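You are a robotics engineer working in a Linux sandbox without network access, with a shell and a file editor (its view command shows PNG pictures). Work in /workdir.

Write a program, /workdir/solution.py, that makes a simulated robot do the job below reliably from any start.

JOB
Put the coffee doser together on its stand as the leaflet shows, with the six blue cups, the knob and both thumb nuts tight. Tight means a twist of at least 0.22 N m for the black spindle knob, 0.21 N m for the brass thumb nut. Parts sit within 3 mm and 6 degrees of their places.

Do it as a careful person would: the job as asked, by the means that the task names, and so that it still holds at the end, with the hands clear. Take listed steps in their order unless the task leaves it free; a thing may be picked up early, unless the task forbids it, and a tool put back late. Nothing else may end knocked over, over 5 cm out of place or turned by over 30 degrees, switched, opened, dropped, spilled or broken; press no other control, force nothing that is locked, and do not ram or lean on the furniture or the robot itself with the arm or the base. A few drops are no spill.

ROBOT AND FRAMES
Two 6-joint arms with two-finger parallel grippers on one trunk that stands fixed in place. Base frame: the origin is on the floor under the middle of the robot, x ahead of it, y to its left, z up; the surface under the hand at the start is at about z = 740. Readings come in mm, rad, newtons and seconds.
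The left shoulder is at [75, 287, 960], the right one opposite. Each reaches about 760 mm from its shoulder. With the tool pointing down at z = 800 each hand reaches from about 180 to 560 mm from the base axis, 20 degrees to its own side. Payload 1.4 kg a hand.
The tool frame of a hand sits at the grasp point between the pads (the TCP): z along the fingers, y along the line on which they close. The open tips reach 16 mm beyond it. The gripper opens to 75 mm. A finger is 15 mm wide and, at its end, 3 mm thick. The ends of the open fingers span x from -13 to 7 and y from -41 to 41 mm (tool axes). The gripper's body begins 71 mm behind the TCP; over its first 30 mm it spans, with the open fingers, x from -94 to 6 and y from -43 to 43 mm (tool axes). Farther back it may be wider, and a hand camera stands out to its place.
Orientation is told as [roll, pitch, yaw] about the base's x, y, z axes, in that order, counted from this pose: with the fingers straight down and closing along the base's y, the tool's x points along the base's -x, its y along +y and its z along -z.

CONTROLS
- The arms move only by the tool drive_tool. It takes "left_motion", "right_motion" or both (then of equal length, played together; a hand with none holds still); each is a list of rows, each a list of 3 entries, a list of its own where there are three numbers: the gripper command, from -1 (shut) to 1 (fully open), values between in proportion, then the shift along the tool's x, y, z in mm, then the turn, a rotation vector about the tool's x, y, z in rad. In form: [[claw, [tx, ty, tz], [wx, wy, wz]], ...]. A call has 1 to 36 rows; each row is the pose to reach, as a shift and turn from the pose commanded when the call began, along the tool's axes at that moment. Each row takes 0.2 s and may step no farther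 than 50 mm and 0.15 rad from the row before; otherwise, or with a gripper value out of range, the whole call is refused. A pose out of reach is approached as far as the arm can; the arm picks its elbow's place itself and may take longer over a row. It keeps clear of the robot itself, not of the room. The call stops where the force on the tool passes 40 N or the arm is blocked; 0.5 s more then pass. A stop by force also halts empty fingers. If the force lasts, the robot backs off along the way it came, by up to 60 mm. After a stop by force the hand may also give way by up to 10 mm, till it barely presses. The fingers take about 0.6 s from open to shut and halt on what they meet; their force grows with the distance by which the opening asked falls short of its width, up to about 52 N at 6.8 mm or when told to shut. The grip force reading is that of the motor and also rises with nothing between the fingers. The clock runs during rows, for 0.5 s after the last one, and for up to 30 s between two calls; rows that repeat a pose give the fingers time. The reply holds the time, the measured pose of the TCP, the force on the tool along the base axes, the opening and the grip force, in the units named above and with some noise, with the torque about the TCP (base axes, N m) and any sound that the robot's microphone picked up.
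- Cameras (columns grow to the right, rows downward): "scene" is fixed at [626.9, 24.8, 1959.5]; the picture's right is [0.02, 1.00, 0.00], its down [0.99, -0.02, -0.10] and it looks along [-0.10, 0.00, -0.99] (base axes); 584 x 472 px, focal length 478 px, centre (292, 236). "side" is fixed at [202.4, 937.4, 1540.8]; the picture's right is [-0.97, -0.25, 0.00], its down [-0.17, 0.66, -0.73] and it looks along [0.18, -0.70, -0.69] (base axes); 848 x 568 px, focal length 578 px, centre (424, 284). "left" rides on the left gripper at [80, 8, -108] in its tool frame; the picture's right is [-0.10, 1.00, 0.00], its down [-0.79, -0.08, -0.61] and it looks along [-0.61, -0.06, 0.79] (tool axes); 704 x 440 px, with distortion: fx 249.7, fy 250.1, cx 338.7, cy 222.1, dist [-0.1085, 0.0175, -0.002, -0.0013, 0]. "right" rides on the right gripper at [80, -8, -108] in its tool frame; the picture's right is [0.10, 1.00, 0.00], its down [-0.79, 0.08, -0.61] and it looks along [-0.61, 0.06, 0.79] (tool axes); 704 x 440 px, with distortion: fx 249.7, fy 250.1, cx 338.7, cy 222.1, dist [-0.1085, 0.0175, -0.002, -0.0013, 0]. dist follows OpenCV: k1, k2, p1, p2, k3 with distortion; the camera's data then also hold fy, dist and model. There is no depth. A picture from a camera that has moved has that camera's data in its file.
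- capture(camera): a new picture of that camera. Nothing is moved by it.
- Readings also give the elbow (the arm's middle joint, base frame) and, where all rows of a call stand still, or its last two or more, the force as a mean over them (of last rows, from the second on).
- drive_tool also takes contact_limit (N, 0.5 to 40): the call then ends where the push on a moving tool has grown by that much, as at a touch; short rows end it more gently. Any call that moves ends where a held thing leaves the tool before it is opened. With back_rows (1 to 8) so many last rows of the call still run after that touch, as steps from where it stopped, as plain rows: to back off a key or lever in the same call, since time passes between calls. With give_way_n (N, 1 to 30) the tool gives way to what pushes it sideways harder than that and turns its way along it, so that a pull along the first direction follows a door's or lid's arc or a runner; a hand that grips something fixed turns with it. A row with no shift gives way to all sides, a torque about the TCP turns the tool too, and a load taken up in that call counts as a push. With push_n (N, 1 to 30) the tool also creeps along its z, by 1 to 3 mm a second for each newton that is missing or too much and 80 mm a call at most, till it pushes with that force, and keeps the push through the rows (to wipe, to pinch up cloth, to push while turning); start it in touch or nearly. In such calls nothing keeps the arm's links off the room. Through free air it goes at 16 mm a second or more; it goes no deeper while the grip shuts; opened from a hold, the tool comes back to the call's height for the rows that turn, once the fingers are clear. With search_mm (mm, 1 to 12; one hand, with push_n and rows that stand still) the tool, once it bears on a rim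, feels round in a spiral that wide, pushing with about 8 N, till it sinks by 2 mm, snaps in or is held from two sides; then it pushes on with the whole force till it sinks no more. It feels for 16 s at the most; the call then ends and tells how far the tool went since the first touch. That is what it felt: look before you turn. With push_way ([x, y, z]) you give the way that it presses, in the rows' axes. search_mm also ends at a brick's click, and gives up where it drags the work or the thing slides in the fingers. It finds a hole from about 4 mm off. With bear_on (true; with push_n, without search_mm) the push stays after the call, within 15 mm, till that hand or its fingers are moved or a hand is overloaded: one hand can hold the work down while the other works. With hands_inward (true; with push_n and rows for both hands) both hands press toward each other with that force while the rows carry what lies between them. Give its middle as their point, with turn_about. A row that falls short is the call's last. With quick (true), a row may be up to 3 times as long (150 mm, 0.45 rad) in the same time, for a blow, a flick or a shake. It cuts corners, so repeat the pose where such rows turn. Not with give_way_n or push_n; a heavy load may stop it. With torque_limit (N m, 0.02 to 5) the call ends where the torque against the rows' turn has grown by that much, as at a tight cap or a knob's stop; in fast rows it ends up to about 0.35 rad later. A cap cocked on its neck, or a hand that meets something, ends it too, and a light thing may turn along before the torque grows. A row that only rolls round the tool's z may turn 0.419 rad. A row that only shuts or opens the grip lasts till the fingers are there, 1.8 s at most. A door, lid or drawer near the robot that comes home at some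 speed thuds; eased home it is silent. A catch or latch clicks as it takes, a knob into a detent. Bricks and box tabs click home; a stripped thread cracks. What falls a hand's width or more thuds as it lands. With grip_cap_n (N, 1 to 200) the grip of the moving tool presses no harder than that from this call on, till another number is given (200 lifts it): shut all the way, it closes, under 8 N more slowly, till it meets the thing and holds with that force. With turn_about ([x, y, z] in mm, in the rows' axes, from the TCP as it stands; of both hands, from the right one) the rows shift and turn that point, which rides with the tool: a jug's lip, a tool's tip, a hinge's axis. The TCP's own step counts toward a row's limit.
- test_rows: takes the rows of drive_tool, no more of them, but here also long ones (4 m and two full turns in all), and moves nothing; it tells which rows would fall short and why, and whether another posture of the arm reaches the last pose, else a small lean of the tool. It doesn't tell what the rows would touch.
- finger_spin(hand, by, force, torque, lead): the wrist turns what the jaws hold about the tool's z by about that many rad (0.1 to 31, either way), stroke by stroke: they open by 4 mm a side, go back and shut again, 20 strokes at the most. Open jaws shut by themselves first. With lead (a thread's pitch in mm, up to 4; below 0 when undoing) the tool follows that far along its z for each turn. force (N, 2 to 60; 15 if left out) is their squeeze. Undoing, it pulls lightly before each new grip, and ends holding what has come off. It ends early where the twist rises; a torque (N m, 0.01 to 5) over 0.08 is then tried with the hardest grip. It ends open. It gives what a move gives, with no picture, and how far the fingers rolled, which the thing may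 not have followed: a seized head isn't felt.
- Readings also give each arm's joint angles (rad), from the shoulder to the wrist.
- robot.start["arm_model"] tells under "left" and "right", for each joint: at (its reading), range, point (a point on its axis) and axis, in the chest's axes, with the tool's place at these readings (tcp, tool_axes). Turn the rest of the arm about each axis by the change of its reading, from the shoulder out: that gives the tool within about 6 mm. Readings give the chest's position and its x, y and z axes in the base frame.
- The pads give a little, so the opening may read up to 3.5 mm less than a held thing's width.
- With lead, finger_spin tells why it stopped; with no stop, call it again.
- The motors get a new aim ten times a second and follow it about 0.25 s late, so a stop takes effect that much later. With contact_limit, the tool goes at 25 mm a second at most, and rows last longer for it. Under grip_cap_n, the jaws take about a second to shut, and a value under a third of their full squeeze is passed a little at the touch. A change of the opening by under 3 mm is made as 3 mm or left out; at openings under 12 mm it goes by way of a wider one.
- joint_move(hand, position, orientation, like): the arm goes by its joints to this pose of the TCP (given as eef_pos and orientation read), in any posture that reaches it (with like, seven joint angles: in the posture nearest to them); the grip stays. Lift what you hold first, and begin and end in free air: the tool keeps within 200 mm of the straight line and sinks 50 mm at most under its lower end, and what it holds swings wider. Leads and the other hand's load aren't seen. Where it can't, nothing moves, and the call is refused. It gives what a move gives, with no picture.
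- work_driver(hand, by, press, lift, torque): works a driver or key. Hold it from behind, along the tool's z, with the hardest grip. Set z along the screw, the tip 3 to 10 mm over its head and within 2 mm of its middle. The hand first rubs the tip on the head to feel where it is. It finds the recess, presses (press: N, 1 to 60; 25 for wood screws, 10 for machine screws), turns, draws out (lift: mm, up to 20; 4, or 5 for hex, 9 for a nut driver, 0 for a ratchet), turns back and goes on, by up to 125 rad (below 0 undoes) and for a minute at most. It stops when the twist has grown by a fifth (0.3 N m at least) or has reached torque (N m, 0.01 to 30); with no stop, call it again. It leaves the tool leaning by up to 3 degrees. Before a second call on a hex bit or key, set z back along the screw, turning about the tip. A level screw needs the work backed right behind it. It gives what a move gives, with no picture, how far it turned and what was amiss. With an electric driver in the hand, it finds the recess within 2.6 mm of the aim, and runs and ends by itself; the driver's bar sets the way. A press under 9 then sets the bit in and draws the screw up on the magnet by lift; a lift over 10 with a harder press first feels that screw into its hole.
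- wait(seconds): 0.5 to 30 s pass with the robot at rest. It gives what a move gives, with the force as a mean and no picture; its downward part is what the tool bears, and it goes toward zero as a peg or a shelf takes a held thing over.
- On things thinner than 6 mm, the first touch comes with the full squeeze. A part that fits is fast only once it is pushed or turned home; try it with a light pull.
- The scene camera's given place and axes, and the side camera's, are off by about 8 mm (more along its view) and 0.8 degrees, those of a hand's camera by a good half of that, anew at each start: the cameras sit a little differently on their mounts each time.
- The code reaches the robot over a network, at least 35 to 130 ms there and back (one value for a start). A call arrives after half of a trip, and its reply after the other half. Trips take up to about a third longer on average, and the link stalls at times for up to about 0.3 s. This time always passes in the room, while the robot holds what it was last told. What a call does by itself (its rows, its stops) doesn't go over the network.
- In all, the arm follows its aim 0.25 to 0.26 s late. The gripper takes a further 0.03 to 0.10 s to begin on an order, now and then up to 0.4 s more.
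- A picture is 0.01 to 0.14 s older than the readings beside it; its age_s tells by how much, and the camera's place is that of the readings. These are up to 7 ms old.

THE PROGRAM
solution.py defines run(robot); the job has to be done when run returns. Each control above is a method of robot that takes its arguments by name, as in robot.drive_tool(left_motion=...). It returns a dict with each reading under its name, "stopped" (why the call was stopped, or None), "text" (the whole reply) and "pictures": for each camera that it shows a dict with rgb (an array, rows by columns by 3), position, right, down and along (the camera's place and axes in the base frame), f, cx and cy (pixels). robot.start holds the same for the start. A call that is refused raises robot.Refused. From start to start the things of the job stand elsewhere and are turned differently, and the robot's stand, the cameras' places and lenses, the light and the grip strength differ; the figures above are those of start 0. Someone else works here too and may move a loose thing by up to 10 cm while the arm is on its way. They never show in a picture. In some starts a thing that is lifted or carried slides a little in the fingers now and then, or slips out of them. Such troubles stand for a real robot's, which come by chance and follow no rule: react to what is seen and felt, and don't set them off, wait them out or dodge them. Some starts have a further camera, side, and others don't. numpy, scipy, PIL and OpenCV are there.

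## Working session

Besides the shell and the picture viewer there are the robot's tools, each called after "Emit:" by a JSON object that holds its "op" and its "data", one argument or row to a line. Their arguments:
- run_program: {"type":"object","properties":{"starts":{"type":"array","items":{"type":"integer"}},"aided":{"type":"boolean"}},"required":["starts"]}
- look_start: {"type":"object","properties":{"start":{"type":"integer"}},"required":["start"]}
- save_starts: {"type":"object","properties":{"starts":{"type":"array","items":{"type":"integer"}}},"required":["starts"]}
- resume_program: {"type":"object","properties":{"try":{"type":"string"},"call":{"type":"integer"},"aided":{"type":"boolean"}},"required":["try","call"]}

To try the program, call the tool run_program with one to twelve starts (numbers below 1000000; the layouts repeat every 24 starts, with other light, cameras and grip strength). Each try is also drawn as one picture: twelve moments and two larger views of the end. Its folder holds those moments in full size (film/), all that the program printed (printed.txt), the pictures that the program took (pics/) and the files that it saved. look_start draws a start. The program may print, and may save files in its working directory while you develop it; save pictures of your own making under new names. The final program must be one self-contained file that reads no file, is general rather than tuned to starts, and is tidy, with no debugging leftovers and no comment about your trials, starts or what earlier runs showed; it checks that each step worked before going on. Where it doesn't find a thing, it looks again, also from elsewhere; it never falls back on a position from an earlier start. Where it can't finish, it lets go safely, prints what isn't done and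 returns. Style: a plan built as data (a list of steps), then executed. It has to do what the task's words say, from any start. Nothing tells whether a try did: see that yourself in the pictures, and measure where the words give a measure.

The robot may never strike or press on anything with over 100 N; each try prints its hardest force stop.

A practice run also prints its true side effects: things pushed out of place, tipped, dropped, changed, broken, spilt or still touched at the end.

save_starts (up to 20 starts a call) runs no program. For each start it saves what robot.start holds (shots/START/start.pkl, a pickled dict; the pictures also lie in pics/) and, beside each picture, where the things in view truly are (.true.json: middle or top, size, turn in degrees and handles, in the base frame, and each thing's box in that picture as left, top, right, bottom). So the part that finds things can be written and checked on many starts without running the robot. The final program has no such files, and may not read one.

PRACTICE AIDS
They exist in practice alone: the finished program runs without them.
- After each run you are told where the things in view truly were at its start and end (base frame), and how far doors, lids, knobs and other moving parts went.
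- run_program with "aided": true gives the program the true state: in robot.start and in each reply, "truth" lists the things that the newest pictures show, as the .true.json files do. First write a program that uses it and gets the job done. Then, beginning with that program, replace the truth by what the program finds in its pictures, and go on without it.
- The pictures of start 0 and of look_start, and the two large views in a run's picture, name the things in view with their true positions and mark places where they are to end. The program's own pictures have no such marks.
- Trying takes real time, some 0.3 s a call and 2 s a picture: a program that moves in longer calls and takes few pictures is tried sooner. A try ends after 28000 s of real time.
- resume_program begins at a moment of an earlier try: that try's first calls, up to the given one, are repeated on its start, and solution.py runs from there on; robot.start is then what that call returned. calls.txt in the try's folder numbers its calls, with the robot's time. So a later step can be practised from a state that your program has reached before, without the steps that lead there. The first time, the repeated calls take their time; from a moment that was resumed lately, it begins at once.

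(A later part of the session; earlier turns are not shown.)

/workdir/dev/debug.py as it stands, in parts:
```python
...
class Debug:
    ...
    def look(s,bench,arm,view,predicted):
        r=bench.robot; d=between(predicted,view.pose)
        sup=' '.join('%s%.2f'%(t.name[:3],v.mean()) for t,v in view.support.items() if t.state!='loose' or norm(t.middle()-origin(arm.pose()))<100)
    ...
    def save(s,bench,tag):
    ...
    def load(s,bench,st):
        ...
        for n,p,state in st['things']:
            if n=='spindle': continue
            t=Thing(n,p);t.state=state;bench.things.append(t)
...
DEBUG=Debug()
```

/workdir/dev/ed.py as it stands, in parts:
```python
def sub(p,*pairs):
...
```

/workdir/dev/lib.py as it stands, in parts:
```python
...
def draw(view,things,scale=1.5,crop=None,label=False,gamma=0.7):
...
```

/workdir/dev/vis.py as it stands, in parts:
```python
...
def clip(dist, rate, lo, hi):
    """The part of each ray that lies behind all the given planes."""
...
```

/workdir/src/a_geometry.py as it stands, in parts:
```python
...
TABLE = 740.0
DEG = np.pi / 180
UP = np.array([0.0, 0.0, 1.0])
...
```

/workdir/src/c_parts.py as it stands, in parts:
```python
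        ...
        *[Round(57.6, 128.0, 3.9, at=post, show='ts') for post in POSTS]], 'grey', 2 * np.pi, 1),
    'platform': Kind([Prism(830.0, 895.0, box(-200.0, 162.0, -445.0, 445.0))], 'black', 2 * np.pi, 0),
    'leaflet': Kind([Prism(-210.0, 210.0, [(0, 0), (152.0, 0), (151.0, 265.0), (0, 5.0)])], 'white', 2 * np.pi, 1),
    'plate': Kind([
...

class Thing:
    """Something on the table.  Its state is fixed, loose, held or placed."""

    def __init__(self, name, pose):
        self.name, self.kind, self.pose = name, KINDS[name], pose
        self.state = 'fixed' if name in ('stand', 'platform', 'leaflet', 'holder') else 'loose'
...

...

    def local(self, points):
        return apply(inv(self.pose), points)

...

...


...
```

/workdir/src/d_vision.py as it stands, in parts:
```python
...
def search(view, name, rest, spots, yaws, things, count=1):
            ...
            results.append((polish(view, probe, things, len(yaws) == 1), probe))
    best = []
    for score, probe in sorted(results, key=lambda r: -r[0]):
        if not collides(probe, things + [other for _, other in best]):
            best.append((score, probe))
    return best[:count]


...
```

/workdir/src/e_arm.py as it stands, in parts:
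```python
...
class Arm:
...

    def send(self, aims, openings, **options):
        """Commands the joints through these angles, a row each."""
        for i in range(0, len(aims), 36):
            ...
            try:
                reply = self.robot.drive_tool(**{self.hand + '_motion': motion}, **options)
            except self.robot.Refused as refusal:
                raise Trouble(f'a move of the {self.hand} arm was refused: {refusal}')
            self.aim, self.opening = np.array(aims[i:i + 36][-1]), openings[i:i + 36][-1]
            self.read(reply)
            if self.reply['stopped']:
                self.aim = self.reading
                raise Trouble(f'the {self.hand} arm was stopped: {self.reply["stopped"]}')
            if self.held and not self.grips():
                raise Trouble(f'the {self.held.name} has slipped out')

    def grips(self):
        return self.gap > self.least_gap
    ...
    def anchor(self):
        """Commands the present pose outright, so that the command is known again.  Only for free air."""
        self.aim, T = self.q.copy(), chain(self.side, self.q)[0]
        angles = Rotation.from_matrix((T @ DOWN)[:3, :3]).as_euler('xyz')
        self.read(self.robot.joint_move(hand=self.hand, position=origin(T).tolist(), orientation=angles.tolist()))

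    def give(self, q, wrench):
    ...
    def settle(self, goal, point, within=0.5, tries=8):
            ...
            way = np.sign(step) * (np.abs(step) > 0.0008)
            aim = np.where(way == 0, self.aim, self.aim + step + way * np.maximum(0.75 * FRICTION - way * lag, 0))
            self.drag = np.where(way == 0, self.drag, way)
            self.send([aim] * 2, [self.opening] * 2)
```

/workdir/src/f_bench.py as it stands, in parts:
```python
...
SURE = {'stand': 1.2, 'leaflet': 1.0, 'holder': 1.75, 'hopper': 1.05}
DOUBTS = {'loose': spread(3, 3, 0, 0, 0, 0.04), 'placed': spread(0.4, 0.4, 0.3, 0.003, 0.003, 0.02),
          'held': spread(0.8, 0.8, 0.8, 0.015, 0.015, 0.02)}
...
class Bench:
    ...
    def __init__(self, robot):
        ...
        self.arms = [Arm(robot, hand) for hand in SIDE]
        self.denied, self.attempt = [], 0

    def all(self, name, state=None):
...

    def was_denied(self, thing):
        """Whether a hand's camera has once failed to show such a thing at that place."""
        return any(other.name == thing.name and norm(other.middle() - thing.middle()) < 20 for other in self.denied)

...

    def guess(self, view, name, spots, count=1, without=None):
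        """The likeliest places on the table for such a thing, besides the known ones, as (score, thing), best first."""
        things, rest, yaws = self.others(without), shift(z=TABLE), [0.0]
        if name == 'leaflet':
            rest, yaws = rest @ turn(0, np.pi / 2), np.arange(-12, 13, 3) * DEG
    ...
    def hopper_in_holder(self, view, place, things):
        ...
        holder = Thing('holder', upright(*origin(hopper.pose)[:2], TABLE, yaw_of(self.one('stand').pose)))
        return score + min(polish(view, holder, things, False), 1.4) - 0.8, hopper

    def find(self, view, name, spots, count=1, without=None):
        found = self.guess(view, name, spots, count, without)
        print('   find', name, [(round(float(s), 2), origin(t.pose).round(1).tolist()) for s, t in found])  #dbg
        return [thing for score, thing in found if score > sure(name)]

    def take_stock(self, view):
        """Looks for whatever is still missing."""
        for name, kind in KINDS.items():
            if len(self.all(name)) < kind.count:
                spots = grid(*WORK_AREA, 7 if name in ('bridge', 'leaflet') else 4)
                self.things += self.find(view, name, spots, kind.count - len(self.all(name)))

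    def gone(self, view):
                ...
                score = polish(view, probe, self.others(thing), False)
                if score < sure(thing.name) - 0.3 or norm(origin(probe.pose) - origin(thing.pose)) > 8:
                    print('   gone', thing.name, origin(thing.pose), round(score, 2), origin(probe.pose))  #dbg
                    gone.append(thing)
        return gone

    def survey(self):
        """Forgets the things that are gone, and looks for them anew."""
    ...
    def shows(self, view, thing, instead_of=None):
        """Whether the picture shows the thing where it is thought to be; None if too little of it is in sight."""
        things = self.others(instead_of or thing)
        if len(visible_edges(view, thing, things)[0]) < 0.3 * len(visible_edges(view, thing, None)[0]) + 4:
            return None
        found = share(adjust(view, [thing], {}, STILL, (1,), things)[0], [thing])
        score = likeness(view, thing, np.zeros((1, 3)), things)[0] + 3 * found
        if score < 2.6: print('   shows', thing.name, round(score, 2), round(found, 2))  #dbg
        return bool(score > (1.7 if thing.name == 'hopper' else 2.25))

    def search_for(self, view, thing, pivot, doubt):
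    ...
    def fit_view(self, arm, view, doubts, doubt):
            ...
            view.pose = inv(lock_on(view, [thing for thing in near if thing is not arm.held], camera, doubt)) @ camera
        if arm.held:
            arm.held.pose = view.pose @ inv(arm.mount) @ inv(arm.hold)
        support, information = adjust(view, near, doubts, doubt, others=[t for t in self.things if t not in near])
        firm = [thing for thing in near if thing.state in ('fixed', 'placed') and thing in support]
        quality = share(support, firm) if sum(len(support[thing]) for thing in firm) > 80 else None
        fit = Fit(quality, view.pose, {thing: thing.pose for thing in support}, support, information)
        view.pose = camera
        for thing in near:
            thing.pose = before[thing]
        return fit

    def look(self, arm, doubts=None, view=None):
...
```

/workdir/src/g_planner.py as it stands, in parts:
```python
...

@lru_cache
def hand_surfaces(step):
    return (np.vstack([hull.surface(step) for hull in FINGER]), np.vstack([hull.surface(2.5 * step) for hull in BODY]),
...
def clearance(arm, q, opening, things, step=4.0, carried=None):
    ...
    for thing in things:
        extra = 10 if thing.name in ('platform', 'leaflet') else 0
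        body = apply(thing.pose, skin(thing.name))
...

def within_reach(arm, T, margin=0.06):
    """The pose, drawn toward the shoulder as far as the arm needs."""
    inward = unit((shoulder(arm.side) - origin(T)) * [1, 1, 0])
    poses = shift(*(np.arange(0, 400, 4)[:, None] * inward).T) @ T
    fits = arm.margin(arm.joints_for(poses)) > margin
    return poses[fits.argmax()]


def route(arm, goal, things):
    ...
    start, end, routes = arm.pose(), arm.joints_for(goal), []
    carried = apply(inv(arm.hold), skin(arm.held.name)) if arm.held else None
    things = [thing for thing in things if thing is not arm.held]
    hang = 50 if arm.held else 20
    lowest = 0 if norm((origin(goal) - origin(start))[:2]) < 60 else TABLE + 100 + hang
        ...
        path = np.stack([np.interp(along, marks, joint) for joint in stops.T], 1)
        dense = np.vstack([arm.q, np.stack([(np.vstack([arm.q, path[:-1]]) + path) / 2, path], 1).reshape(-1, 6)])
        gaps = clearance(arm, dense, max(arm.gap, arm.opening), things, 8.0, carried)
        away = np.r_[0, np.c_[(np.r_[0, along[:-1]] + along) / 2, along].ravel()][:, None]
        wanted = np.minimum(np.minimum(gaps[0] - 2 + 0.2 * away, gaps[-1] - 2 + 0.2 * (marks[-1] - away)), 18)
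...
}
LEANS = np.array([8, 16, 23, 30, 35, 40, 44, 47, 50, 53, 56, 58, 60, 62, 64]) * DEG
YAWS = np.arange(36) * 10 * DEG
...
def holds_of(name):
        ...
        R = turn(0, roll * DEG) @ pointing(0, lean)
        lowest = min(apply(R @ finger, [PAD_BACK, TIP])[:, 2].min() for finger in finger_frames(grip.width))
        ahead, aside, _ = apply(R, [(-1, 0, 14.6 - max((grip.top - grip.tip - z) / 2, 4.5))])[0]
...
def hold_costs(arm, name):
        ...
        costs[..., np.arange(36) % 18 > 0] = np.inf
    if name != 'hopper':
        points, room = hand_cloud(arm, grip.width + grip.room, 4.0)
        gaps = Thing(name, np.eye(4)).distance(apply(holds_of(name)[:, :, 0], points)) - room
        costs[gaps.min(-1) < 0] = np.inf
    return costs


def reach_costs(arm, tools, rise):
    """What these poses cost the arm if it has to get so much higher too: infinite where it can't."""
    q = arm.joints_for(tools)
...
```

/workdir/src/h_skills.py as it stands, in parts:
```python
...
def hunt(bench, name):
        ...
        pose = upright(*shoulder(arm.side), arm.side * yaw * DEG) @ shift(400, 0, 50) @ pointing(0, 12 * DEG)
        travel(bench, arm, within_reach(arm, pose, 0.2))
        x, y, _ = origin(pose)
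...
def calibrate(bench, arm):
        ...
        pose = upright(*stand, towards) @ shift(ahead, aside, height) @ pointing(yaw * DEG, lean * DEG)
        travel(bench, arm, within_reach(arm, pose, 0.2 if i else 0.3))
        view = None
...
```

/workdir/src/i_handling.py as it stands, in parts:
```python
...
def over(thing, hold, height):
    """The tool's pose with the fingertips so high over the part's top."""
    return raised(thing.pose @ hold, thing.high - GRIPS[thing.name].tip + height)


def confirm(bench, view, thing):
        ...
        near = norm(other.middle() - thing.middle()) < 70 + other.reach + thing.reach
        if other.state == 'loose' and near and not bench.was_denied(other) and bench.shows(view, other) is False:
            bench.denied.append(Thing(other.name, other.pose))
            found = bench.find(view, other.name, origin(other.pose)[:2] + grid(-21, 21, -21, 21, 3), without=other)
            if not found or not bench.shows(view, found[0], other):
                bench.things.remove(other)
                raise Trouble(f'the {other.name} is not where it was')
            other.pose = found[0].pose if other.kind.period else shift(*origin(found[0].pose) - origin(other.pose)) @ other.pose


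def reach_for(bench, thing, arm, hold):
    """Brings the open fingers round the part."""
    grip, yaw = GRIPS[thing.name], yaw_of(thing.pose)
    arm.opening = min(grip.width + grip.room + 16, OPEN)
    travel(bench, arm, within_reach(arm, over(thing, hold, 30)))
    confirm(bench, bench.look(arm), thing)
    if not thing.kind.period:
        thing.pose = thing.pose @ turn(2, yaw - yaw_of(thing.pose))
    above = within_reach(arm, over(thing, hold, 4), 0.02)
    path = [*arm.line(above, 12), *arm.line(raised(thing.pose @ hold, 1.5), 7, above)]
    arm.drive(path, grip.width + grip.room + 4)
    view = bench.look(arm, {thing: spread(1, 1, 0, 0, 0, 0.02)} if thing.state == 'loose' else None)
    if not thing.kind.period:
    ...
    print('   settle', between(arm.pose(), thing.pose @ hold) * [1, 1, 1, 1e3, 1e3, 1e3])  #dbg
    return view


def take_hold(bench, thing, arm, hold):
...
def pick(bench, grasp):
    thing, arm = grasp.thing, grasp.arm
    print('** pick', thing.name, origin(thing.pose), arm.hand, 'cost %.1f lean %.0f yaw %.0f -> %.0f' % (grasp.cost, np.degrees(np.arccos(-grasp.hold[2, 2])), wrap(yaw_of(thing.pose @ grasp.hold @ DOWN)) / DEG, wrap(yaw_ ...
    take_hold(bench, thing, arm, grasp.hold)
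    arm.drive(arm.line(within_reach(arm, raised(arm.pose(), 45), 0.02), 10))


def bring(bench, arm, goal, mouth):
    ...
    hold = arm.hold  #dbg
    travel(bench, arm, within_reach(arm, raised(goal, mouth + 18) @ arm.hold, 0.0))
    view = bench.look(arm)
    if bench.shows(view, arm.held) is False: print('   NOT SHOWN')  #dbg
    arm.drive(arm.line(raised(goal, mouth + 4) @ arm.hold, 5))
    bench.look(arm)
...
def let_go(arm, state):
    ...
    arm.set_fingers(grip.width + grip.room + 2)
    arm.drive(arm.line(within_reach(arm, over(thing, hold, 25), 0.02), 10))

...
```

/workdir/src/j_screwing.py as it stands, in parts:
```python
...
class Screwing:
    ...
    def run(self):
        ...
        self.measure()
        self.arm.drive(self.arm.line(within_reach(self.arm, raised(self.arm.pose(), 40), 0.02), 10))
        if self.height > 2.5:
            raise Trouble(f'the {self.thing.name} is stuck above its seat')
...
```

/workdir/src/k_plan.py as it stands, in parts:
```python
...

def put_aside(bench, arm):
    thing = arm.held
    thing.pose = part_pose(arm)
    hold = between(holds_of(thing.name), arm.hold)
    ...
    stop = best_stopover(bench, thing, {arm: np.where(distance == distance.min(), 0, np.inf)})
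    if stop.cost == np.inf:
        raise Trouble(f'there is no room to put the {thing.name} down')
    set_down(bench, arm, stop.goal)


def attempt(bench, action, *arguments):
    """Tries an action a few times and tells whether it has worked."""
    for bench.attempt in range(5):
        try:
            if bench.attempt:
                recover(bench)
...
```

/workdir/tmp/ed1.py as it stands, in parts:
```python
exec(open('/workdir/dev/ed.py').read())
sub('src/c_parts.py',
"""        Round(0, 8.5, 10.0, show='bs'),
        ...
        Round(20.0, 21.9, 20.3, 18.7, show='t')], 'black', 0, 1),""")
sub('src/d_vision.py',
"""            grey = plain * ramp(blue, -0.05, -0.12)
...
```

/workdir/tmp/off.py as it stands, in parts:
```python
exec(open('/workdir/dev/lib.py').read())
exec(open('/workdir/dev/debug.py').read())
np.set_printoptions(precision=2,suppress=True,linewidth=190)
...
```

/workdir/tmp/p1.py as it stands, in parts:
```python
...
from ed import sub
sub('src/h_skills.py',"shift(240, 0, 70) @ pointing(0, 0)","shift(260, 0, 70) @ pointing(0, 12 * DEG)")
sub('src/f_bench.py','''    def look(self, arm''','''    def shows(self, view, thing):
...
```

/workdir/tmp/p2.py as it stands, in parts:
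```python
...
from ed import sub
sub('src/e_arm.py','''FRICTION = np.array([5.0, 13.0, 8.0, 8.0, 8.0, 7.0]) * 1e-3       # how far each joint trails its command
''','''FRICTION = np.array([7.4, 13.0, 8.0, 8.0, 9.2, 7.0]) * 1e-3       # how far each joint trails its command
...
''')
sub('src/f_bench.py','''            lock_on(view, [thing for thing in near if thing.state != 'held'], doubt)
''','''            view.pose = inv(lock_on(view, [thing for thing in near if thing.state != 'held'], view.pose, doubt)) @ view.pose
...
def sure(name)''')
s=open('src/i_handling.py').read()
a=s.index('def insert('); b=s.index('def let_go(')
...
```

```bash
cd /workdir; grep -n -B4 -A4 "out of reach" runs/028_start*/log.txt | cut -c1-260 | head -70; grep -h "out of reach" runs/0[12]*/log.txt runs/0[12]*/printed.txt 2>/dev/null | cut -c1-220 | head -20
```

```text
runs/028_start211/log.txt-97-   end [-0.2  0.  -0.7 -3.  -2.5  0. ] True [([418.0, 105.0, 813.0], -90.0, 0), ([387.0, -208.0, 762.0], 8.0, 0), ([470.0, 105.0, 817.0], -50.0, 0), ([225.0, 71.0, 762.0], -163.0, 0), ([226.0, -283.0, 762.0], 1.0, 0), ([559.0, -100
runs/028_start211/log.txt-98-== state s04 call 113 t 253.7
runs/028_start211/log.txt-99-** pick cup [223.4  67.  740. ] left cost 1.2 lean 23 yaw -90 -> -40 [ 0.   2.9 32.5] to [442.8 147.3 795. ] tilt 0 t 254
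runs/028_start211/log.txt-100-   look#116 l d [-0.5 -0.1  0.3] [ 1.1 -0.5 -0.5] sta0.70 pla0.72 rot0.70 cup0.66 spa0.83
runs/028_start211/log.txt:101:   [117 drive_tool] left hand out of reach, approached as far as the arm can: row 9 (row 9: the arm would meet the robot's body; short by 5.0 mm and 0.0 rad)
runs/028_start211/log.txt-102-   look#118 l d [-0.   0.2  0.2] [2.  1.3 0.8] sta0.68 pla0.72 rot0.72 cup0.67 kno0.39 nut0.53 spa0.82
runs/028_start211/log.txt-103-   settle [-0.5  0.2 -0.8 -2.6 -2.3 -0.7]
runs/028_start211/log.txt-104-   gap 31.3 54.4
runs/028_start211/log.txt-105-   look#121 l d [ 0.5 -0.4 -0.1] [ 1.2  1.  -2.7] sta0.65 pla0.72 rot0.74 cup0.60 kno0.40 nut0.55 spa0.81
--
runs/028_start211/log.txt-262-== state s12 call 324 t 657.6
runs/028_start211/log.txt-263-** pick knob [221.  148.6 740. ] right cost 1.7 lean 30 yaw 90 -> 50 [-0.  -4.7 22.3] to [417.1 102.2 861. ] tilt 0 t 658
runs/028_start211/log.txt-264-   route lacks -0.10073406430237775
runs/028_start211/log.txt-265-   look#327 r d [ 0.8  0.3 -0.1] [-0.  -1.3 -2.4] sta0.61 pla0.78 dis0.68 rot0.71 cup0.74 kno0.53 spa0.72 cup0.73
runs/028_start211/log.txt:266:   [328 drive_tool] right hand out of reach, approached as far as the arm can: row 2 (row 2: the arm would meet the robot's body; short by 6.0 mm and 0.0 rad)
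runs/028_start211/log.txt-267-   look#329 r d [ 0.4  0.5 -0.1] [1.5 0.1 0.3] sta0.56 pla0.77 dis0.67 rot0.72 cup0.75 kno0.53 spa0.67 cup0.69
runs/028_start211/log.txt:268:   [331 drive_tool] right hand out of reach, approached as far as the arm can: row 1 (row 1: the arm would meet the robot's body; short by 18.0 mm and 0.105 rad)
runs/028_start211/log.txt:269:   [332 drive_tool] right hand out of reach, approached as far as the arm can: row 1 (row 1: the arm would meet the robot's body; short by 12.0 mm and 0.035 rad)
runs/028_start211/log.txt-270-   settle [  1.7  11.1  -1.5   6.3 -13.    0.9]
runs/028_start211/log.txt-271-   gap 38.6 53.4
runs/028_start211/log.txt-272-   look#334 r d [1.1 1.1 0.6] [-2.9 -1.4  1.3] sta0.67 pla0.68 rot0.63 kno0.62
runs/028_start211/log.txt-273-   hold [  0.  -11.    1.3   7.3  21.3  -0.7]
--
runs/028_start212/log.txt-437-   look#572 l d [-0.1 -0.5 -0.3] [-1.4 -1.4 -0.7] sta0.71 pla0.75 dis0.67 rot0.71 bri0.78 cup0.78 cup0.80 cup0.67 kno0.71 nut0.69 nut0.71 spa0.86 cup0.72
runs/028_start212/log.txt-438-   settle [ -7.2   4.5 -23.5  28.3  31.5  -9.8]
runs/028_start212/log.txt-439-   stroke yaw -80 gap 0.0 [-6.1, 0.7, 1.3] [-0.02, -0.05, 0.05] [ 12.6  -6.2  10.8 -25.3 -55.4  -0. ]
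runs/028_start212/log.txt-440-Trouble: the fingers have missed the nut
runs/028_start212/log.txt:441:   [577 drive_tool] left hand out of reach, approached as far as the arm can: row 1 (row 1: the arm can't take that pose from this posture; short by 0.0 mm and 0.07 rad)
runs/028_start212/log.txt-442-** stroke left cost 9.4 lean 47 [ 20. -80.] t 1561.7
runs/028_start212/log.txt-443-   look#587 l d [ 0.1  0.2 -0.2] [0.8 0.3 1.2] sta0.70 pla0.82 dis0.74 rot0.80 bri0.74 cup0.78 cup0.67 kno0.62 nut0.71 nut0.70 spa0.85 cup0.71
runs/028_start212/log.txt-444-   look#589 l d [-0.6 -0.1 -0.1] [-1.8 -0.1 -2.3] sta0.70 pla0.76 dis0.68 rot0.72 bri0.78 cup0.79 cup0.79 cup0.66 kno0.68 nut0.66 nut0.75 spa0.83 cup0.74
runs/028_start212/log.txt-445-   settle [  0.6   0.7   1.3 -13.6   5.9   1. ]
   [117 drive_tool] left hand out of reach, approached as far as the arm can: row 9 (row 9: the arm would meet the robot's body; short by 5.0 mm and 0.0 rad)
   [328 drive_tool] right hand out of reach, approached as far as the arm can: row 2 (row 2: the arm would meet the robot's body; short by 6.0 mm and 0.0 rad)
   [331 drive_tool] right hand out of reach, approached as far as the arm can: row 1 (row 1: the arm would meet the robot's body; short by 18.0 mm and 0.105 rad)
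   [332 drive_tool] right hand out of reach, approached as far as the arm can: row 1 (row 1: the arm would meet the robot's body; short by 12.0 mm and 0.035 rad)
   [577 drive_tool] left hand out of reach, approached as far as the arm can: row 1 (row 1: the arm can't take that pose from this posture; short by 0.0 mm and 0.07 rad)
```

```bash
cd /workdir; grep -h -B3 "is not where it was" runs/028_start*/log.txt | grep -v look# | cut -c1-200; grep "shows hopper" runs/028_start*/log.txt; grep "find hopper" runs/028_start*/log.txt | cut -c1-200; cat tmp/scn.py | head -30
```

```text
   shows cup 0.17 0.05
   find cup []
Trouble: the cup is not where it was
--
   shows red cup 2.14 0.41
   find red cup [(1.57, [299.3, -289.0, 740.0])]
Trouble: the red cup is not where it was
--
   shows cup 0.37 0.12
   find cup []
Trouble: the cup is not where it was
--
   shows bridge 1.78 0.42
   find bridge [(0.58, [535.4, -66.0, 740.0])]
Trouble: the bridge is not where it was
--
   shows cup 1.71 0.3
   find cup [(1.42, [284.2, -414.4, 740.0])]
Trouble: the cup is not where it was
--
   shows hopper 0.37 0.13
   find hopper [(0.55, [427.6, -323.5, 740.0])]
Trouble: the hopper is not where it was
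--
   shows hopper 0.45 0.11
   find hopper [(0.11, [466.8, -314.8, 740.0])]
Trouble: the hopper is not where it was
--
   shows hopper 0.31 0.09
   find hopper [(0.19, [510.0, -174.8, 740.0])]
Trouble: the hopper is not where it was
--
   shows nut 0.07 0.06
   find nut []
Trouble: the nut is not where it was
--
   shows disc 0.59 0.1
   find disc [(0.8, [456.5, 579.9, 740.0])]
Trouble: the disc is not where it was
--
   shows cup 0.2 0.07
   find cup []
Trouble: the cup is not where it was
--
   shows cup 0.38 0.11
   find cup [(0.45, [630.8, -165.6, 740.0])]
Trouble: the cup is not where it was
--
   shows red cup 0.6 0.07
   find red cup [(1.44, [412.8, -154.1, 740.0])]
Trouble: the red cup is not where it was
runs/028_start194/log.txt:   shows hopper 2.36 0.42
runs/028_start197/log.txt:   shows hopper 2.43 0.52
runs/028_start201/log.txt:   shows hopper 0.89 0.22
runs/028_start201/log.txt:   shows hopper 2.33 0.54
runs/028_start202/log.txt:   shows hopper 0.37 0.13
runs/028_start202/log.txt:   shows hopper 0.45 0.11
runs/028_start202/log.txt:   shows hopper 0.31 0.09
runs/028_start206/log.txt:   shows hopper 2.28 0.58
runs/028_start211/log.txt:   shows hopper 1.76 0.42
runs/028_start214/log.txt:   shows hopper 2.57 0.54
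runs/028_start194/log.txt:   find hopper [(2.67, [693.5, -221.0, 740.0])]
runs/028_start195/log.txt:   find hopper [(2.26, [620.4, -195.2, 740.0])]
runs/028_start196/log.txt:   find hopper [(1.92, [575.2, -71.8, 746.0])]
runs/028_start197/log.txt:   find hopper [(1.51, [590.1, -296.0, 746.0])]
runs/028_start198/log.txt:   find hopper [(2.39, [655.3, -253.8, 740.0])]
runs/028_start201/log.txt:   find hopper [(2.31, [524.6, -193.7, 746.0])]
runs/028_start201/log.txt:   find hopper [(1.32, [525.3, -191.0, 746.0])]
runs/028_start202/log.txt:   find hopper [(2.49, [448.0, -329.5, 740.0])]
runs/028_start202/log.txt:   find hopper [(0.55, [427.6, -323.5, 740.0])]
runs/028_start202/log.txt:   find hopper [(1.62, [457.3, -295.9, 740.0])]
runs/028_start202/log.txt:   find hopper [(0.11, [466.8, -314.8, 740.0])]
runs/028_start202/log.txt:   find hopper [(1.24, [503.6, -154.3, 740.0])]
runs/028_start202/log.txt:   find hopper [(0.19, [510.0, -174.8, 740.0])]
runs/028_start202/log.txt:   find hopper [(1.54, [457.0, -295.4, 740.0])]
runs/028_start204/log.txt:   find hopper [(1.95, [612.8, -307.6, 746.0])]
runs/028_start206/log.txt:   find hopper [(2.78, [432.9, -278.3, 740.0])]
runs/028_start211/log.txt:   find hopper [(1.91, [525.9, 15.2, 740.0])]
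runs/028_start212/log.txt:   find hopper [(2.36, [668.1, 67.6, 740.0])]
runs/028_start214/log.txt:   find hopper [(1.75, [627.1, -130.7, 746.0])]
exec(open('/workdir/tmp/off.py').read())
import io,contextlib
LAY=pickle.load(open('/workdir/tmp/layouts.pkl','rb'))
def scenes(parked=True,shots=True):
    if parked:
      for d in sorted(glob.glob('/workdir/runs/019_*')+glob.glob('/workdir/runs/0[3-9]?_*')):
        s=int(d.split('start')[1]); f=sorted(glob.glob(d+'/pics/*_scene.png'))
        if len(f)<2: continue
        f=f[1]; j=json.load(open(f[:-4]+'.json')); v=View({**j,'rgb':np.array(Image.open(f).convert('RGB'))}); v.table_colour=v.measure_table(); yield s,v
    if shots:
      for s in range(44):
        v=View(pickle.load(open(f'/workdir/shots/{s}/start.pkl','rb'))['pictures']['scene']); v.table_colour=v.measure_table(); yield s,v
def aligned(s,v):
    th=[Thing(n,p) for n,p in LAY[s%24]]
    use=[t for t in th if t.name not in('leaflet','holder','hopper')]
    piv=shift(500,0,740)
    for k in range(2): v.pose=inv(lock_on(v,use,piv,spread(15/(1+k),15/(1+k),10,.005,.005,.012)))@v.pose
    adjust(v,use,{},spread(10,10,10,.01,.01,.01))
    return th
```

```bash
cd /workdir; rm -rf tmp/src_ctx8; cp -r src tmp/src_ctx8; cat > tmp/e1.py <<'EOF'
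exec(open('/workdir/dev/ed.py').read())
sub('src/e_arm.py','''            if self.reply['stopped']:
                self.aim = self.reading
                raise Trouble(f'the {self.hand} arm was stopped: {self.reply["stopped"]}')
''','''            if reply['stopped'] or 'out of reach' in reply['text']:
                self.aim = self.reading
                raise Trouble(f'the {self.hand} arm was stopped: {reply["stopped"] or "out of reach"}')
''','''        """Commands the present pose outright, so that the command is known again.  Only for free air."""
        self.aim, T = self.q.copy(), chain(self.side, self.q)[0]
        angles = Rotation.from_matrix((T @ DOWN)[:3, :3]).as_euler('xyz')
        self.read(self.robot.joint_move(hand=self.hand, position=origin(T).tolist(), orientation=angles.tolist()))
''','''        """Commands the last aim outright, since a stop leaves the robot's own aim unknown.  Only for free air."""
        T = chain(self.side, self.aim)[0]
        self.command(self.robot.joint_move, hand=self.hand, position=origin(T).tolist(),
                     orientation=Rotation.from_matrix((T @ DOWN)[:3, :3]).as_euler('xyz').tolist(),
                     like=list(self.reply[self.hand + '_joint angles']))
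''','''            try:
                reply = self.robot.drive_tool(**{self.hand + '_motion': motion}, **options)
            except self.robot.Refused as refusal:
                raise Trouble(f'a move of the {self.hand} arm was refused: {refusal}')
            self.aim, self.opening = np.array(aims[i:i + 36][-1]), openings[i:i + 36][-1]
            self.read(reply)
            if reply['stopped'] or 'out of reach' in reply['text']:
                self.aim = self.reading
                raise Trouble(f'the {self.hand} arm was stopped: {reply["stopped"] or "out of reach"}')
            if self.held and not self.grips():
                raise Trouble(f'the {self.held.name} has slipped out')
''','''            self.command(self.robot.drive_tool, aims[i:i + 36][-1], openings[i:i + 36][-1],
                         **{self.hand + '_motion': motion}, **options)
''','''    def send(self, aims, openings, **options):
''','''    def command(self, control, aim, opening, **arguments):
        """Calls one of the robot's controls, which is to leave the arm with this aim, and checks the reply."""
        try:
            reply = control(**arguments)
        except self.robot.Refused as refusal:
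            raise Trouble(f'a move of the {self.hand} arm was refused: {refusal}')
        self.aim, self.opening = np.array(aim), opening
        self.read(reply)
        if reply['stopped'] or 'out of reach' in reply['text']:
            self.aim = self.reading
            raise Trouble(f'the {self.hand} arm was stopped: {reply["stopped"] or "out of reach"}')
        if self.held and not self.grips():
            raise Trouble(f'the {self.held.name} has slipped out')

    def send(self, aims, openings, **options):
''','''self.command(self.robot.joint_move, hand=self.hand,''','''self.command(self.robot.joint_move, self.aim, self.opening, hand=self.hand,''',
'''            aim = np.where(way == 0, self.aim, self.aim + step + way * np.maximum(0.75 * FRICTION - way * lag, 0))
''','''            slack = np.clip(0.75 * FRICTION - way * lag, 0, 1.75 * FRICTION)
            aim = np.where(way == 0, self.aim, self.aim + step + way * slack)
''')
sub('src/c_parts.py','''    'platform': Kind([Prism(830.0, 895.0, box(-200.0, 162.0, -445.0, 445.0))], 'black', 2 * np.pi, 0),
''','''    'trunk': Kind([
        Prism(792.0, 895.0, box(-200.0, 164.0, -445.0, 445.0)),
        *[Round(895.0, 1020.0, 60.0, at=at) for at in ((60, 300), (0, 0), (60, -300))]], 'black', 2 * np.pi, 0),
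''')
import re
for f in ('c_parts','f_bench','g_planner','h_skills'):
    p='/workdir/src/%s.py'%f; s=open(p).read().replace("'platform'","'trunk'"); open(p,'w').write(s)
sub('src/g_planner.py','''        extra = 10 if thing.name in ('trunk', 'leaflet') else 0
''','''        extra = BERTH.get(thing.name, 0)
''','''@lru_cache
def hand_surfaces''','''BERTH = {'trunk': 18, 'leaflet': 10}        # these are known less well, so they are given more room


@lru_cache
def hand_surfaces''','''def within_reach(arm, T, margin=0.06):
    """The pose, drawn toward the shoulder as far as the arm needs."""
    inward = unit((shoulder(arm.side) - origin(T)) * [1, 1, 0])
    poses = shift(*(np.arange(0, 400, 4)[:, None] * inward).T) @ T
    fits = arm.margin(arm.joints_for(poses)) > margin
    return poses[fits.argmax()]
''','''def gaps_along(arm, path, things):
    """The clearance of the arm and its load from where it is along a path of readings."""
    carried = apply(inv(arm.hold), skin(arm.held.name)) if arm.held else None
    things = [thing for thing in things if thing is not arm.held]
    return clearance(arm, np.vstack([arm.q, path]), max(arm.gap, arm.opening), things, 8.0, carried)


def within_reach(arm, T, bend=0.6):
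    """The pose, drawn toward the shoulder till the elbow is bent so much and all joints are within their limits."""
    inward = unit((shoulder(arm.side) - origin(T)) * [1, 1, 0])
    poses = shift(*(np.arange(0, 400, 4)[:, None] * inward).T) @ T
    q = arm.joints_for(poses)
    return poses[((np.minimum(q, arm.true_joints(q))[:, 2] > bend) & (arm.margin(q) > 0.01)).argmax()]


def way_up(arm, height, things):
    """A path of readings that lifts the hand so far: straight up, or at a slant if something is in the way."""
    ways = [UP] + [unit([x, y, z]) for z in (1.5, 0.3) for x, y in ring(1, 8)]
    paths = []
    for way in ways:
        path = arm.line(within_reach(arm, shift(*height * way) @ arm.pose(), TAUT), 10)
        gaps = gaps_along(arm, path, things)
        paths.append((max((np.minimum(gaps[0] - 2, 4) - gaps).max(), 0) + 3 * (way[2] < 1), path))
        if paths[0][0] < 3:
            break
    return min(paths, key=lambda p: p[0])[1]
''','''    carried = apply(inv(arm.hold), skin(arm.held.name)) if arm.held else None
    things = [thing for thing in things if thing is not arm.held]
    hang =''','''    hang =''','''        dense = np.vstack([arm.q, np.stack([(np.vstack([arm.q, path[:-1]]) + path) / 2, path], 1).reshape(-1, 6)])
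        gaps = clearance(arm, dense, max(arm.gap, arm.opening), things, 8.0, carried)
''','''        gaps = gaps_along(arm, np.stack([(np.vstack([arm.q, path[:-1]]) + path) / 2, path], 1).reshape(-1, 6), things)
''','''LEANS = np.array([8, 16,''','''LEANS = np.array([-32, -24, -14, 8, 16,''','''[PAD_BACK, TIP])[:, 2].min() for''','''[PAD_FRONT, PAD_BACK, TIP])[:, 2].min() for''',
'''BERTH = {''','''TAUT = 0.45                                 # the elbow's angle at the longest reach that is used
BERTH = {''')
sub('src/h_skills.py','within_reach(arm, pose, 0.2))','within_reach(arm, pose, 0.75))','0.2 if i else 0.3','0.75 if i else 0.92')
sub('src/i_handling.py','''    """The tool's pose with the fingertips so high over the part's top."""
    return raised(thing.pose @ hold, thing.high - GRIPS[thing.name].tip + height)
''','''    """The tool's pose with the fingertips so high over the part's top, or so far out of the hopper's mouth."""
    way = thing.pose[:3, 2] if thing.name == 'hopper' else UP
    return shift(*way * (thing.high - GRIPS[thing.name].tip + height)) @ thing.pose @ hold
''','''    grip, yaw = GRIPS[thing.name], yaw_of(thing.pose)
''','''    grip, before = GRIPS[thing.name], thing.pose
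''','''    if not thing.kind.period:
        thing.pose = thing.pose @ turn(2, yaw - yaw_of(thing.pose))
    above = within_reach(arm, over(thing, hold, 4), 0.02)
''','''    thing.turn_like(before)
    above = within_reach(arm, over(thing, hold, 4), TAUT)
''','''    if not thing.kind.period:
        thing.pose = thing.pose @ turn(2, yaw - yaw_of(thing.pose))
    arm.settle''','''    thing.turn_like(before)
    arm.settle''','''    view = bench.look(arm, {thing: spread(1, 1''','''    bench.look(arm, {thing: spread(1, 1''','''#dbg
    return view
''','''#dbg
''','''    arm.drive(arm.line(within_reach(arm, raised(arm.pose(), 45), 0.02), 10))
''','''    arm.drive(way_up(arm, 45, bench.things))
''','@ arm.hold, 0.0))','@ arm.hold, 0.55))','over(thing, hold, 25), 0.02)','over(thing, hold, 25), TAUT)')
sub('src/c_parts.py','''    def local(self, points):''','''    def turn_like(self, pose):
        """Turns a thing about its own axis, as far as that leaves it looking the same, to match the pose."""
        angle = yaw_of(inv(self.pose) @ pose)
        self.pose = self.pose @ turn(2, angle - wrap(angle, self.kind.period) if self.kind.period else angle)

    def local(self, points):''')
sub('src/j_screwing.py','''        self.arm.drive(self.arm.line(within_reach(self.arm, raised(self.arm.pose(), 40), 0.02), 10))
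''','''        self.arm.drive(way_up(self.arm, 45, self.bench.things))
        self.arm.anchor()
''')
EOF
python3 tmp/e1.py; cat dev/ed.py; grep -n "platform" -r src dev tmp/p5.py tmp/scn.py tmp/off.py
```

```text
def sub(p,*pairs):
    p='/workdir/'+p; s=open(p).read()
    for a,b in zip(pairs[::2],pairs[1::2]):
        assert s.count(a)==1,(p,s.count(a),a); s=s.replace(a,b)
    open(p,'w').write(s)
tmp/p5.py:8:    b=Bench(Fake(s)); b.robot.t=0; b.things=[Thing('platform',np.eye(4))]+[Thing(n,p) for n,p in LAY[s]]
```

```bash
cd /workdir; sed -i "s/Thing('platform'/Thing('trunk'/" tmp/p5.py; sed -i "s/            if n=='spindle': continue/            if n=='spindle': continue\n            if n=='platform': n='trunk'/" dev/debug.py tmp/off.py; cat > tmp/e2.py <<'EOF'
exec(open('/workdir/dev/ed.py').read())
sub('src/k_plan.py','''        if arm.held:
            put_aside(bench, arm)
        elif arm.opening < arm.gap + 3:
            arm.set_fingers(min(arm.gap + 12, OPEN))
        if not parked(arm):
            arm.drive(arm.line(within_reach(arm, raised(arm.pose(), 40), 0.02), 8))
    for arm in bench.arms:
        park(bench, arm)
        arm.anchor()
    bench.survey()
''','''        if arm.opening == 0 and not arm.held:
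            arm.set_fingers(min(arm.gap + 12, OPEN))
        if arm.pose()[2, 3] < TABLE + 230:
            arm.drive(way_up(arm, 90 if arm.held else 45, bench.things))
        arm.anchor()
        if arm.held:
            put_aside(bench, arm)
    stand_back(bench)
    bench.survey()
''','''def put_aside(bench, arm):
''','''def put_aside(bench, arm):
    """Sets the held part down on a free spot, or else where it came from."""
''','''    if stop.cost == np.inf:
        raise Trouble(f'there is no room to put the {thing.name} down')
    set_down(bench, arm, stop.goal)
''','''    set_down(bench, arm, stop.goal if stop.cost < np.inf else thing.source)
''','for bench.attempt in range(5):','for count in range(6):','if bench.attempt:','if count:')
sub('src/c_parts.py',"self.name, self.kind, self.pose = name, KINDS[name], pose","self.name, self.kind, self.pose, self.source = name, KINDS[name], pose, pose")
sub('src/i_handling.py','''    take_hold(bench, thing, arm, grasp.hold)
    arm.drive(way''','''    take_hold(bench, thing, arm, grasp.hold)
    thing.source = thing.pose
    arm.drive(way''','''        if other.state == 'loose' and near and not bench.was_denied(other) and bench.shows(view, other) is False:
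            bench.denied.append(Thing(other.name, other.pose))
            found = bench.find(view, other.name, origin(other.pose)[:2] + grid(-21, 21, -21, 21, 3), without=other)
            if not found or not bench.shows(view, found[0], other):
                bench.things.remove(other)
                raise Trouble(f'the {other.name} is not where it was')
            other.pose = found[0].pose if other.kind.period else shift(*origin(found[0].pose) - origin(other.pose)) @ other.pose
''','''        if other.state == 'loose' and near and bench.seek_near(view, other) < FAINT and bench.denials(other) < 2:
            bench.denied.append(other)
            bench.things.remove(other)
            raise Trouble(f'the {other.name} is not where it was')
''','''    if bench.shows(view, arm.held) is False: print('   NOT SHOWN')  #dbg
''','''    if bench.shows(view, arm.held) < 1.7: print('   NOT SHOWN')  #dbg
''',"'tilt %.0f t %.0f' % (tilt_of(grasp.goal) / DEG,","'tilt %.0f -> %.0f t %.0f' % (tilt_of(thing.pose) / DEG, tilt_of(grasp.goal) / DEG,",
'''    view = bench.look(arm)
    if bench.shows(view, arm.held)''','''    bench.look(arm)
    view = DEBUG.view  #dbg
    if bench.shows(view, arm.held)''')
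sub('dev/debug.py',"r=bench.robot; d=between(predicted,view.pose)","r=bench.robot; d=between(predicted,view.pose); s.view=view")
sub('src/f_bench.py','''        self.denied, self.attempt = [], 0
''','''        self.denied = []
''','''    def was_denied(self, thing):
        """Whether a hand's camera has once failed to show such a thing at that place."""
        return any(''','''    def denials(self, thing):
        """How often a hand's camera has failed to show such a thing at that place."""
        return sum(''','''    def guess(self, view, name, spots, count=1, without=None):
        """The likeliest places on the table for such a thing, besides the known ones, as (score, thing), best first."""
        things, rest, yaws = self.others(without), shift(z=TABLE), [0.0]
''','''    def find(self, view, name, spots, count=1):
        """Up to so many such things that the picture shows on the table, besides the known ones."""
        things, rest, yaws = self.things, shift(z=TABLE), [0.0]
''','''        if name != 'hopper':
            return search(view, name, rest, spots, yaws, things, count)
        things = [thing for thing in things if thing.name != 'holder']
        found = search(view, name, rest, spots, yaws, things, 3)
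        hints = found + search(view, 'holder', rest, spots, yaws, things, 3)
        found += [self.hopper_in_holder(view, origin(hint.pose), things) for _, hint in hints]
        found.sort(key=lambda f: 0.5 * self.was_denied(f[1]) - f[0])
        return [f for i, f in enumerate(found) if not collides(f[1], things + [better for _, better in found[:i]])][:count]
''','''        elif name == 'hopper':
            things = [thing for thing in things if thing.name != 'holder']
        found = search(view, name, rest, spots, yaws, things, 3 if name == 'hopper' else count)
        if name == 'hopper':
            hints = found + search(view, 'holder', rest, spots, yaws, things, 3)
            found += [self.hopper_in_holder(view, origin(hint.pose), things) for _, hint in hints]
        if name in TOPPLED and sum(score > CLEAR for score, _ in found) < count:
            lying = search(view, name, toppled(name), spots[::2], np.arange(0, 360, 20) * DEG, things, count)
            print('   lying', [(round(float(s), 2), origin(t.pose).round(1).tolist()) for s, t in lying])  #dbg
            found += [(score - 0.3, thing) for score, thing in lying]
        found = apart([(score - 0.5 * self.denials(thing) * (name == 'hopper'), thing) for score, thing in found], things)
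        print('   find', name, [(round(float(s), 2), origin(t.pose).round(1).tolist()) for s, t in found[:count]])  #dbg
        return [thing for score, thing in found[:count] if score > sure(name)]
''','''    def find(self, view, name, spots, count=1, without=None):
        found = self.guess(view, name, spots, count, without)
        print('   find', name, [(round(float(s), 2), origin(t.pose).round(1).tolist()) for s, t in found])  #dbg
        return [thing for score, thing in found if score > sure(name)]

''','','''        """Whether the picture shows the thing where it is thought to be; None if too little of it is in sight."""
''','''        """How clearly the picture shows the thing where it is thought to be; NaN if too little of it is in sight."""
''','''            return None
        found = share''','''            return np.nan
        found = share''','''        return bool(score > (1.7 if thing.name == 'hopper' else 2.25))
''','''        return score

    def seek_near(self, view, thing):
        """How clearly the picture shows the thing, which is moved a little if it shows much better so."""
        score, things = self.shows(view, thing), [other for other in self.others(thing) if other.name != 'holder']
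        if score < CLEAR:
            for _, probe in search(view, thing.name, thing.pose, grid(-21, 21, -21, 21, 3), [0.0], things):
                better = self.shows(view, probe, thing)
                if better > max(score + 0.3, 1.7):
                    print('   shifted', between(thing.pose, probe.pose))  #dbg
                    thing.pose, score = probe.pose, better
        return score
''','''DOUBTS = {''','''CLEAR, FAINT = 2.25, 1.1        # scores above which a thing is beyond doubt, and below which it isn't there
DOUBTS = {''')
sub('src/d_vision.py','''    best = []
    for score, probe in sorted(results, key=lambda r: -r[0]):
        if not collides(probe, things + [other for _, other in best]):
            best.append((score, probe))
    return best[:count]
''','''    return apart(results, things)[:count]


def apart(found, things):
    """Those (score, thing) that overlap neither a known thing nor a better one, best first."""
    best = []
    for score, probe in sorted(found, key=lambda f: -f[0]):
        if not collides(probe, things + [other for _, other in best]):
            best.append((score, probe))
    return best
''')
sub('src/g_planner.py','''@lru_cache
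def skin(name):
    """Points on all the edges of such a thing."""
    return np.vstack([points for solid in KINDS[name].solids for points, _ in solid.edges(UP * 1e4, 6.0)])


''','')
sub('src/c_parts.py','''

class Thing:''','''TOPPLED = {'cup': 90 * DEG, 'spacer': 90 * DEG, 'hopper': 67.2 * DEG}      # how far a tall part tilts when it falls over


@lru_cache
def skin(name):
    """Points on all the edges of such a thing."""
    return np.vstack([points for solid in KINDS[name].solids for points, _ in solid.edges(UP * 1e4, 6.0)])


def toppled(name):
    """The pose of such a part that lies on its side over the table's origin."""
    T = turn(1, TOPPLED[name])
    points = apply(T, skin(name))
    return shift(-points[:, 0].mean(), 0, TABLE - points[:, 2].min()) @ T


class Thing:''')
EOF
python3 tmp/e2.py; python3 dev/build.py dev/debug.py tmp/full.py; cat dev/lib.py | head -20; cat > tmp/l1.py <<'EOF'
exec(open('/workdir/tmp/off.py').read())
import time
b=load('028_start202','s07')
fs=sorted(glob.glob('runs/028_start202/pics/*_scene.png'))
class R:
    def capture(s,camera):
        j=json.load(open(s.f[:-4]+'.json')); return {'pictures':{'scene':{**j,'rgb':np.array(Image.open(s.f).convert('RGB'))}}}
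b.robot=R()
hop=b.one('hopper'); print(origin(hop.pose))
for f in fs:
    b.robot.f=f; v=b.overview(); p=Thing('hopper',hop.pose); print(f[-16:],round(polish(v,p,b.others(hop),False),2),origin(p.pose))
b=load('028_start202','s19'); b.robot=R(); b.things=[t for t in b.things if t.name!='hopper']
for f in fs[-3:]:
    b.robot.f=f; v=b.overview(); t0=time.time(); r=b.find(v,'hopper',grid(*WORK_AREA,4)); print(time.time()-t0,[t.pose for t in r])
EOF
python3 tmp/l1.py
```

```text
import glob,sys,pickle,json,time
sys.path.insert(0,'/workdir/dev')
for _f in sorted(glob.glob('/workdir/src/*.py')): exec(compile(open(_f).read(),_f,'exec'))
from mont import mont
np.set_printoptions(precision=2,suppress=True,linewidth=190)
NAMES={'white wear plate':'plate','cup rotor':'rotor','blue dosing cup':'cup','gold top disc':'disc','black spacer':'spacer','hopper bridge':'bridge','clear hopper':'hopper','hopper lid':'lid','black spindle knob':'knob','brass thumb nut':'nut'}
def truth(s):
    seen={}
    for f in glob.glob(f'/workdir/shots/{s%24}/pics/*.true.json'):
        for t in json.load(open(f))['things']: seen[(t['name'],tuple(t['centre']))]=t
    return [(NAMES[n],np.array(c),t['yaw']) for (n,c),t in seen.items()]
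def draw(view,things,scale=1.5,crop=None,label=False,gamma=0.7):
    im=(255*(view.rgb/255.)**gamma).astype(np.uint8)
    im=cv2.resize(im,None,fx=scale,fy=scale,interpolation=cv2.INTER_CUBIC)
    for t in things:
        P,_=visible_edges(view,t,things)
        if not len(P): continue
        uv=np.round((view.pixels(apply(t.pose,P))+.5)*scale-.5).astype(int)
        col=(255,0,255) if t.state=='held' else (255,255,0)
        for u,v in uv: im[v:v+(2 if scale>=2.5 else 1),u:u+2]=col
[ 448.85 -330.68  740.  ]
cs/000_scene.png 2.38 [ 447.59 -331.15  740.  ]
cs/007_scene.png 2.53 [ 447.42 -331.33  740.  ]
cs/049_scene.png 2.52 [ 447.69 -331.28  740.  ]
cs/102_scene.png 2.51 [ 447.63 -331.24  740.  ]
cs/136_scene.png 2.54 [ 447.47 -331.26  740.  ]
cs/157_scene.png 2.48 [ 447.72 -331.33  740.  ]
cs/177_scene.png 2.52 [ 447.51 -331.28  740.  ]
cs/204_scene.png 2.49 [ 447.82 -331.15  740.  ]
cs/214_scene.png 2.53 [ 447.69 -331.22  740.  ]
cs/215_scene.png 2.55 [ 447.72 -331.22  740.  ]
cs/237_scene.png 2.59 [ 447.81 -331.11  740.  ]
cs/259_scene.png 2.56 [ 447.8 -331.3  740. ]
cs/281_scene.png 1.03 [ 452.5  -329.85  740.  ]
cs/305_scene.png 0.94 [ 450.91 -330.84  740.  ]
cs/333_scene.png 0.93 [ 451.44 -331.06  740.  ]
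cs/363_scene.png 0.89 [ 452.32 -331.47  740.  ]
cs/467_scene.png 0.99 [ 451.93 -331.5   740.  ]
cs/478_scene.png 0.95 [ 451.73 -331.61  740.  ]
cs/479_scene.png 0.97 [ 451.84 -331.54  740.  ]
cs/488_scene.png 0.94 [ 452.35 -331.75  740.  ]
cs/489_scene.png 0.93 [ 451.94 -331.64  740.  ]
cs/490_scene.png 0.92 [ 452.23 -331.89  740.  ]
cs/499_scene.png 0.93 [ 451.8  -331.39  740.  ]
cs/500_scene.png 0.92 [ 451.62 -331.65  740.  ]
cs/518_scene.png 0.96 [ 452.85 -332.01  740.  ]
cs/624_scene.png 0.97 [ 452.23 -331.88  740.  ]
cs/625_scene.png 0.95 [ 452.01 -331.66  740.  ]
cs/626_scene.png 0.95 [ 452.29 -331.76  740.  ]
cs/633_scene.png 0.96 [ 452.26 -332.15  740.  ]
cs/634_scene.png 0.97 [ 452.39 -332.02  740.  ]
cs/635_scene.png 0.93 [ 452.62 -332.58  740.  ]
cs/636_scene.png 0.95 [ 452.06 -332.12  740.  ]
cs/641_scene.png 0.97 [ 452.1 -331.6  740. ]
cs/642_scene.png 0.94 [ 452.07 -332.02  740.  ]
cs/643_scene.png 0.94 [ 451.97 -331.75  740.  ]
cs/644_scene.png 0.94 [ 451.95 -332.05  740.  ]
cs/649_scene.png 0.99 [ 452.44 -332.04  740.  ]
cs/650_scene.png 0.95 [ 452.15 -332.13  740.  ]
cs/651_scene.png 0.95 [ 452.14 -332.08  740.  ]
cs/652_scene.png 0.96 [ 451.94 -331.68  740.  ]
cs/657_scene.png 0.92 [ 451.93 -331.34  740.  ]
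cs/658_scene.png 0.94 [ 452.09 -331.87  740.  ]
cs/659_scene.png 1.0 [ 452.13 -331.9   740.  ]
cs/660_scene.png 0.93 [ 452.29 -332.18  740.  ]
cs/665_scene.png 0.96 [ 452.   -331.84  740.  ]Traceback (most recent call last):
  File "/workdir/tmp/l1.py", line 12, in <module>
    b=load('028_start202','s19'); b.robot=R(); b.things=[t for t in b.things if t.name!='hopper']
  File "<string>", line 7, in load
IndexError: list index out of range
```

```bash
cd /workdir; cat > tmp/e3.py <<'EOF'
exec(open('/workdir/dev/ed.py').read())
sub('src/f_bench.py','''                if score < sure(thing.name) - 0.3 or norm(origin(probe.pose) - origin(thing.pose)) > 8:
''','''                if score < max(sure(thing.name) - 0.3, thing.score - 1) or norm(probe.middle() - thing.middle()) > 8:
''','''                    gone.append(thing)
''','''                    gone.append(thing)
                else:
                    thing.score = score
''')
sub('src/c_parts.py',"self.name, self.kind, self.pose, self.source = name, KINDS[name], pose, pose\n","""self.name, self.kind, self.pose = name, KINDS[name], pose
        self.source, self.score = pose, 0.0         # where it was last picked up; how well the scene camera showed it
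""")
EOF
python3 tmp/e3.py; sed -i "s/'s19'/'s18'/; s/^for f in fs:/for f in []:/" tmp/l1.py; ls runs/028_start202/state*; python3 tmp/l1.py
```

```text
runs/028_start202/state_ready.pkl
runs/028_start202/state_s01.pkl
runs/028_start202/state_s02.pkl
runs/028_start202/state_s03.pkl
runs/028_start202/state_s04.pkl
runs/028_start202/state_s05.pkl
runs/028_start202/state_s06.pkl
runs/028_start202/state_s07.pkl
runs/028_start202/state_s08.pkl
runs/028_start202/state_s09.pkl
runs/028_start202/state_s10.pkl
runs/028_start202/state_s11.pkl
runs/028_start202/state_s12.pkl
runs/028_start202/state_s13.pkl
runs/028_start202/state_s14.pkl
runs/028_start202/state_s15.pkl
runs/028_start202/state_s16.pkl
runs/028_start202/state_s17.pkl
[ 448.85 -330.68  740.  ]Traceback (most recent call last):
  File "/workdir/tmp/l1.py", line 12, in <module>
    b=load('028_start202','s18'); b.robot=R(); b.things=[t for t in b.things if t.name!='hopper']
  File "<string>", line 7, in load
IndexError: list index out of range
```

```bash
cd /workdir; sed -i "s/'s18'/'s17'/" tmp/l1.py; cat >> tmp/l1.py <<'EOF'
b.things+=r
im=draw(v,b.things,3); u=v.pixels(r[0].middle()[None])[0]*3; Image.fromarray(im[int(u[1])-150:int(u[1])+150,int(u[0])-200:int(u[0])+200]).resize((800,600)).save('tmp/a.png')
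EOF
python3 tmp/l1.py
```

```text
[ 448.85 -330.68  740.  ]
   lying [(1.82, [404.0, -347.6, 752.5])]
   find hopper [(1.52, [404.0, -347.6, 752.5])]
7.149548292160034 [array([[   0.3 ,   -0.65,    0.7 ,  404.05],
       [   0.25,    0.76,    0.6 , -347.55],
       [  -0.92,   -0.  ,    0.39,  752.49],
       [   0.  ,    0.  ,    0.  ,    1.  ]])]
   lying [(1.8, [404.2, -347.1, 752.5])]
   find hopper [(1.5, [404.2, -347.1, 752.5])]
7.0968918800354 [array([[   0.29,   -0.65,    0.7 ,  404.19],
       [   0.25,    0.76,    0.6 , -347.09],
       [  -0.92,   -0.  ,    0.39,  752.49],
       [   0.  ,    0.  ,    0.  ,    1.  ]])]
   lying [(1.8, [404.3, -347.3, 752.5])]
   find hopper [(1.5, [404.3, -347.3, 752.5])]
7.048943042755127 [array([[   0.3 ,   -0.64,    0.71,  404.28],
       [   0.25,    0.76,    0.59, -347.27],
       [  -0.92,   -0.  ,    0.39,  752.49],
       [   0.  ,    0.  ,    0.  ,    1.  ]])]
```

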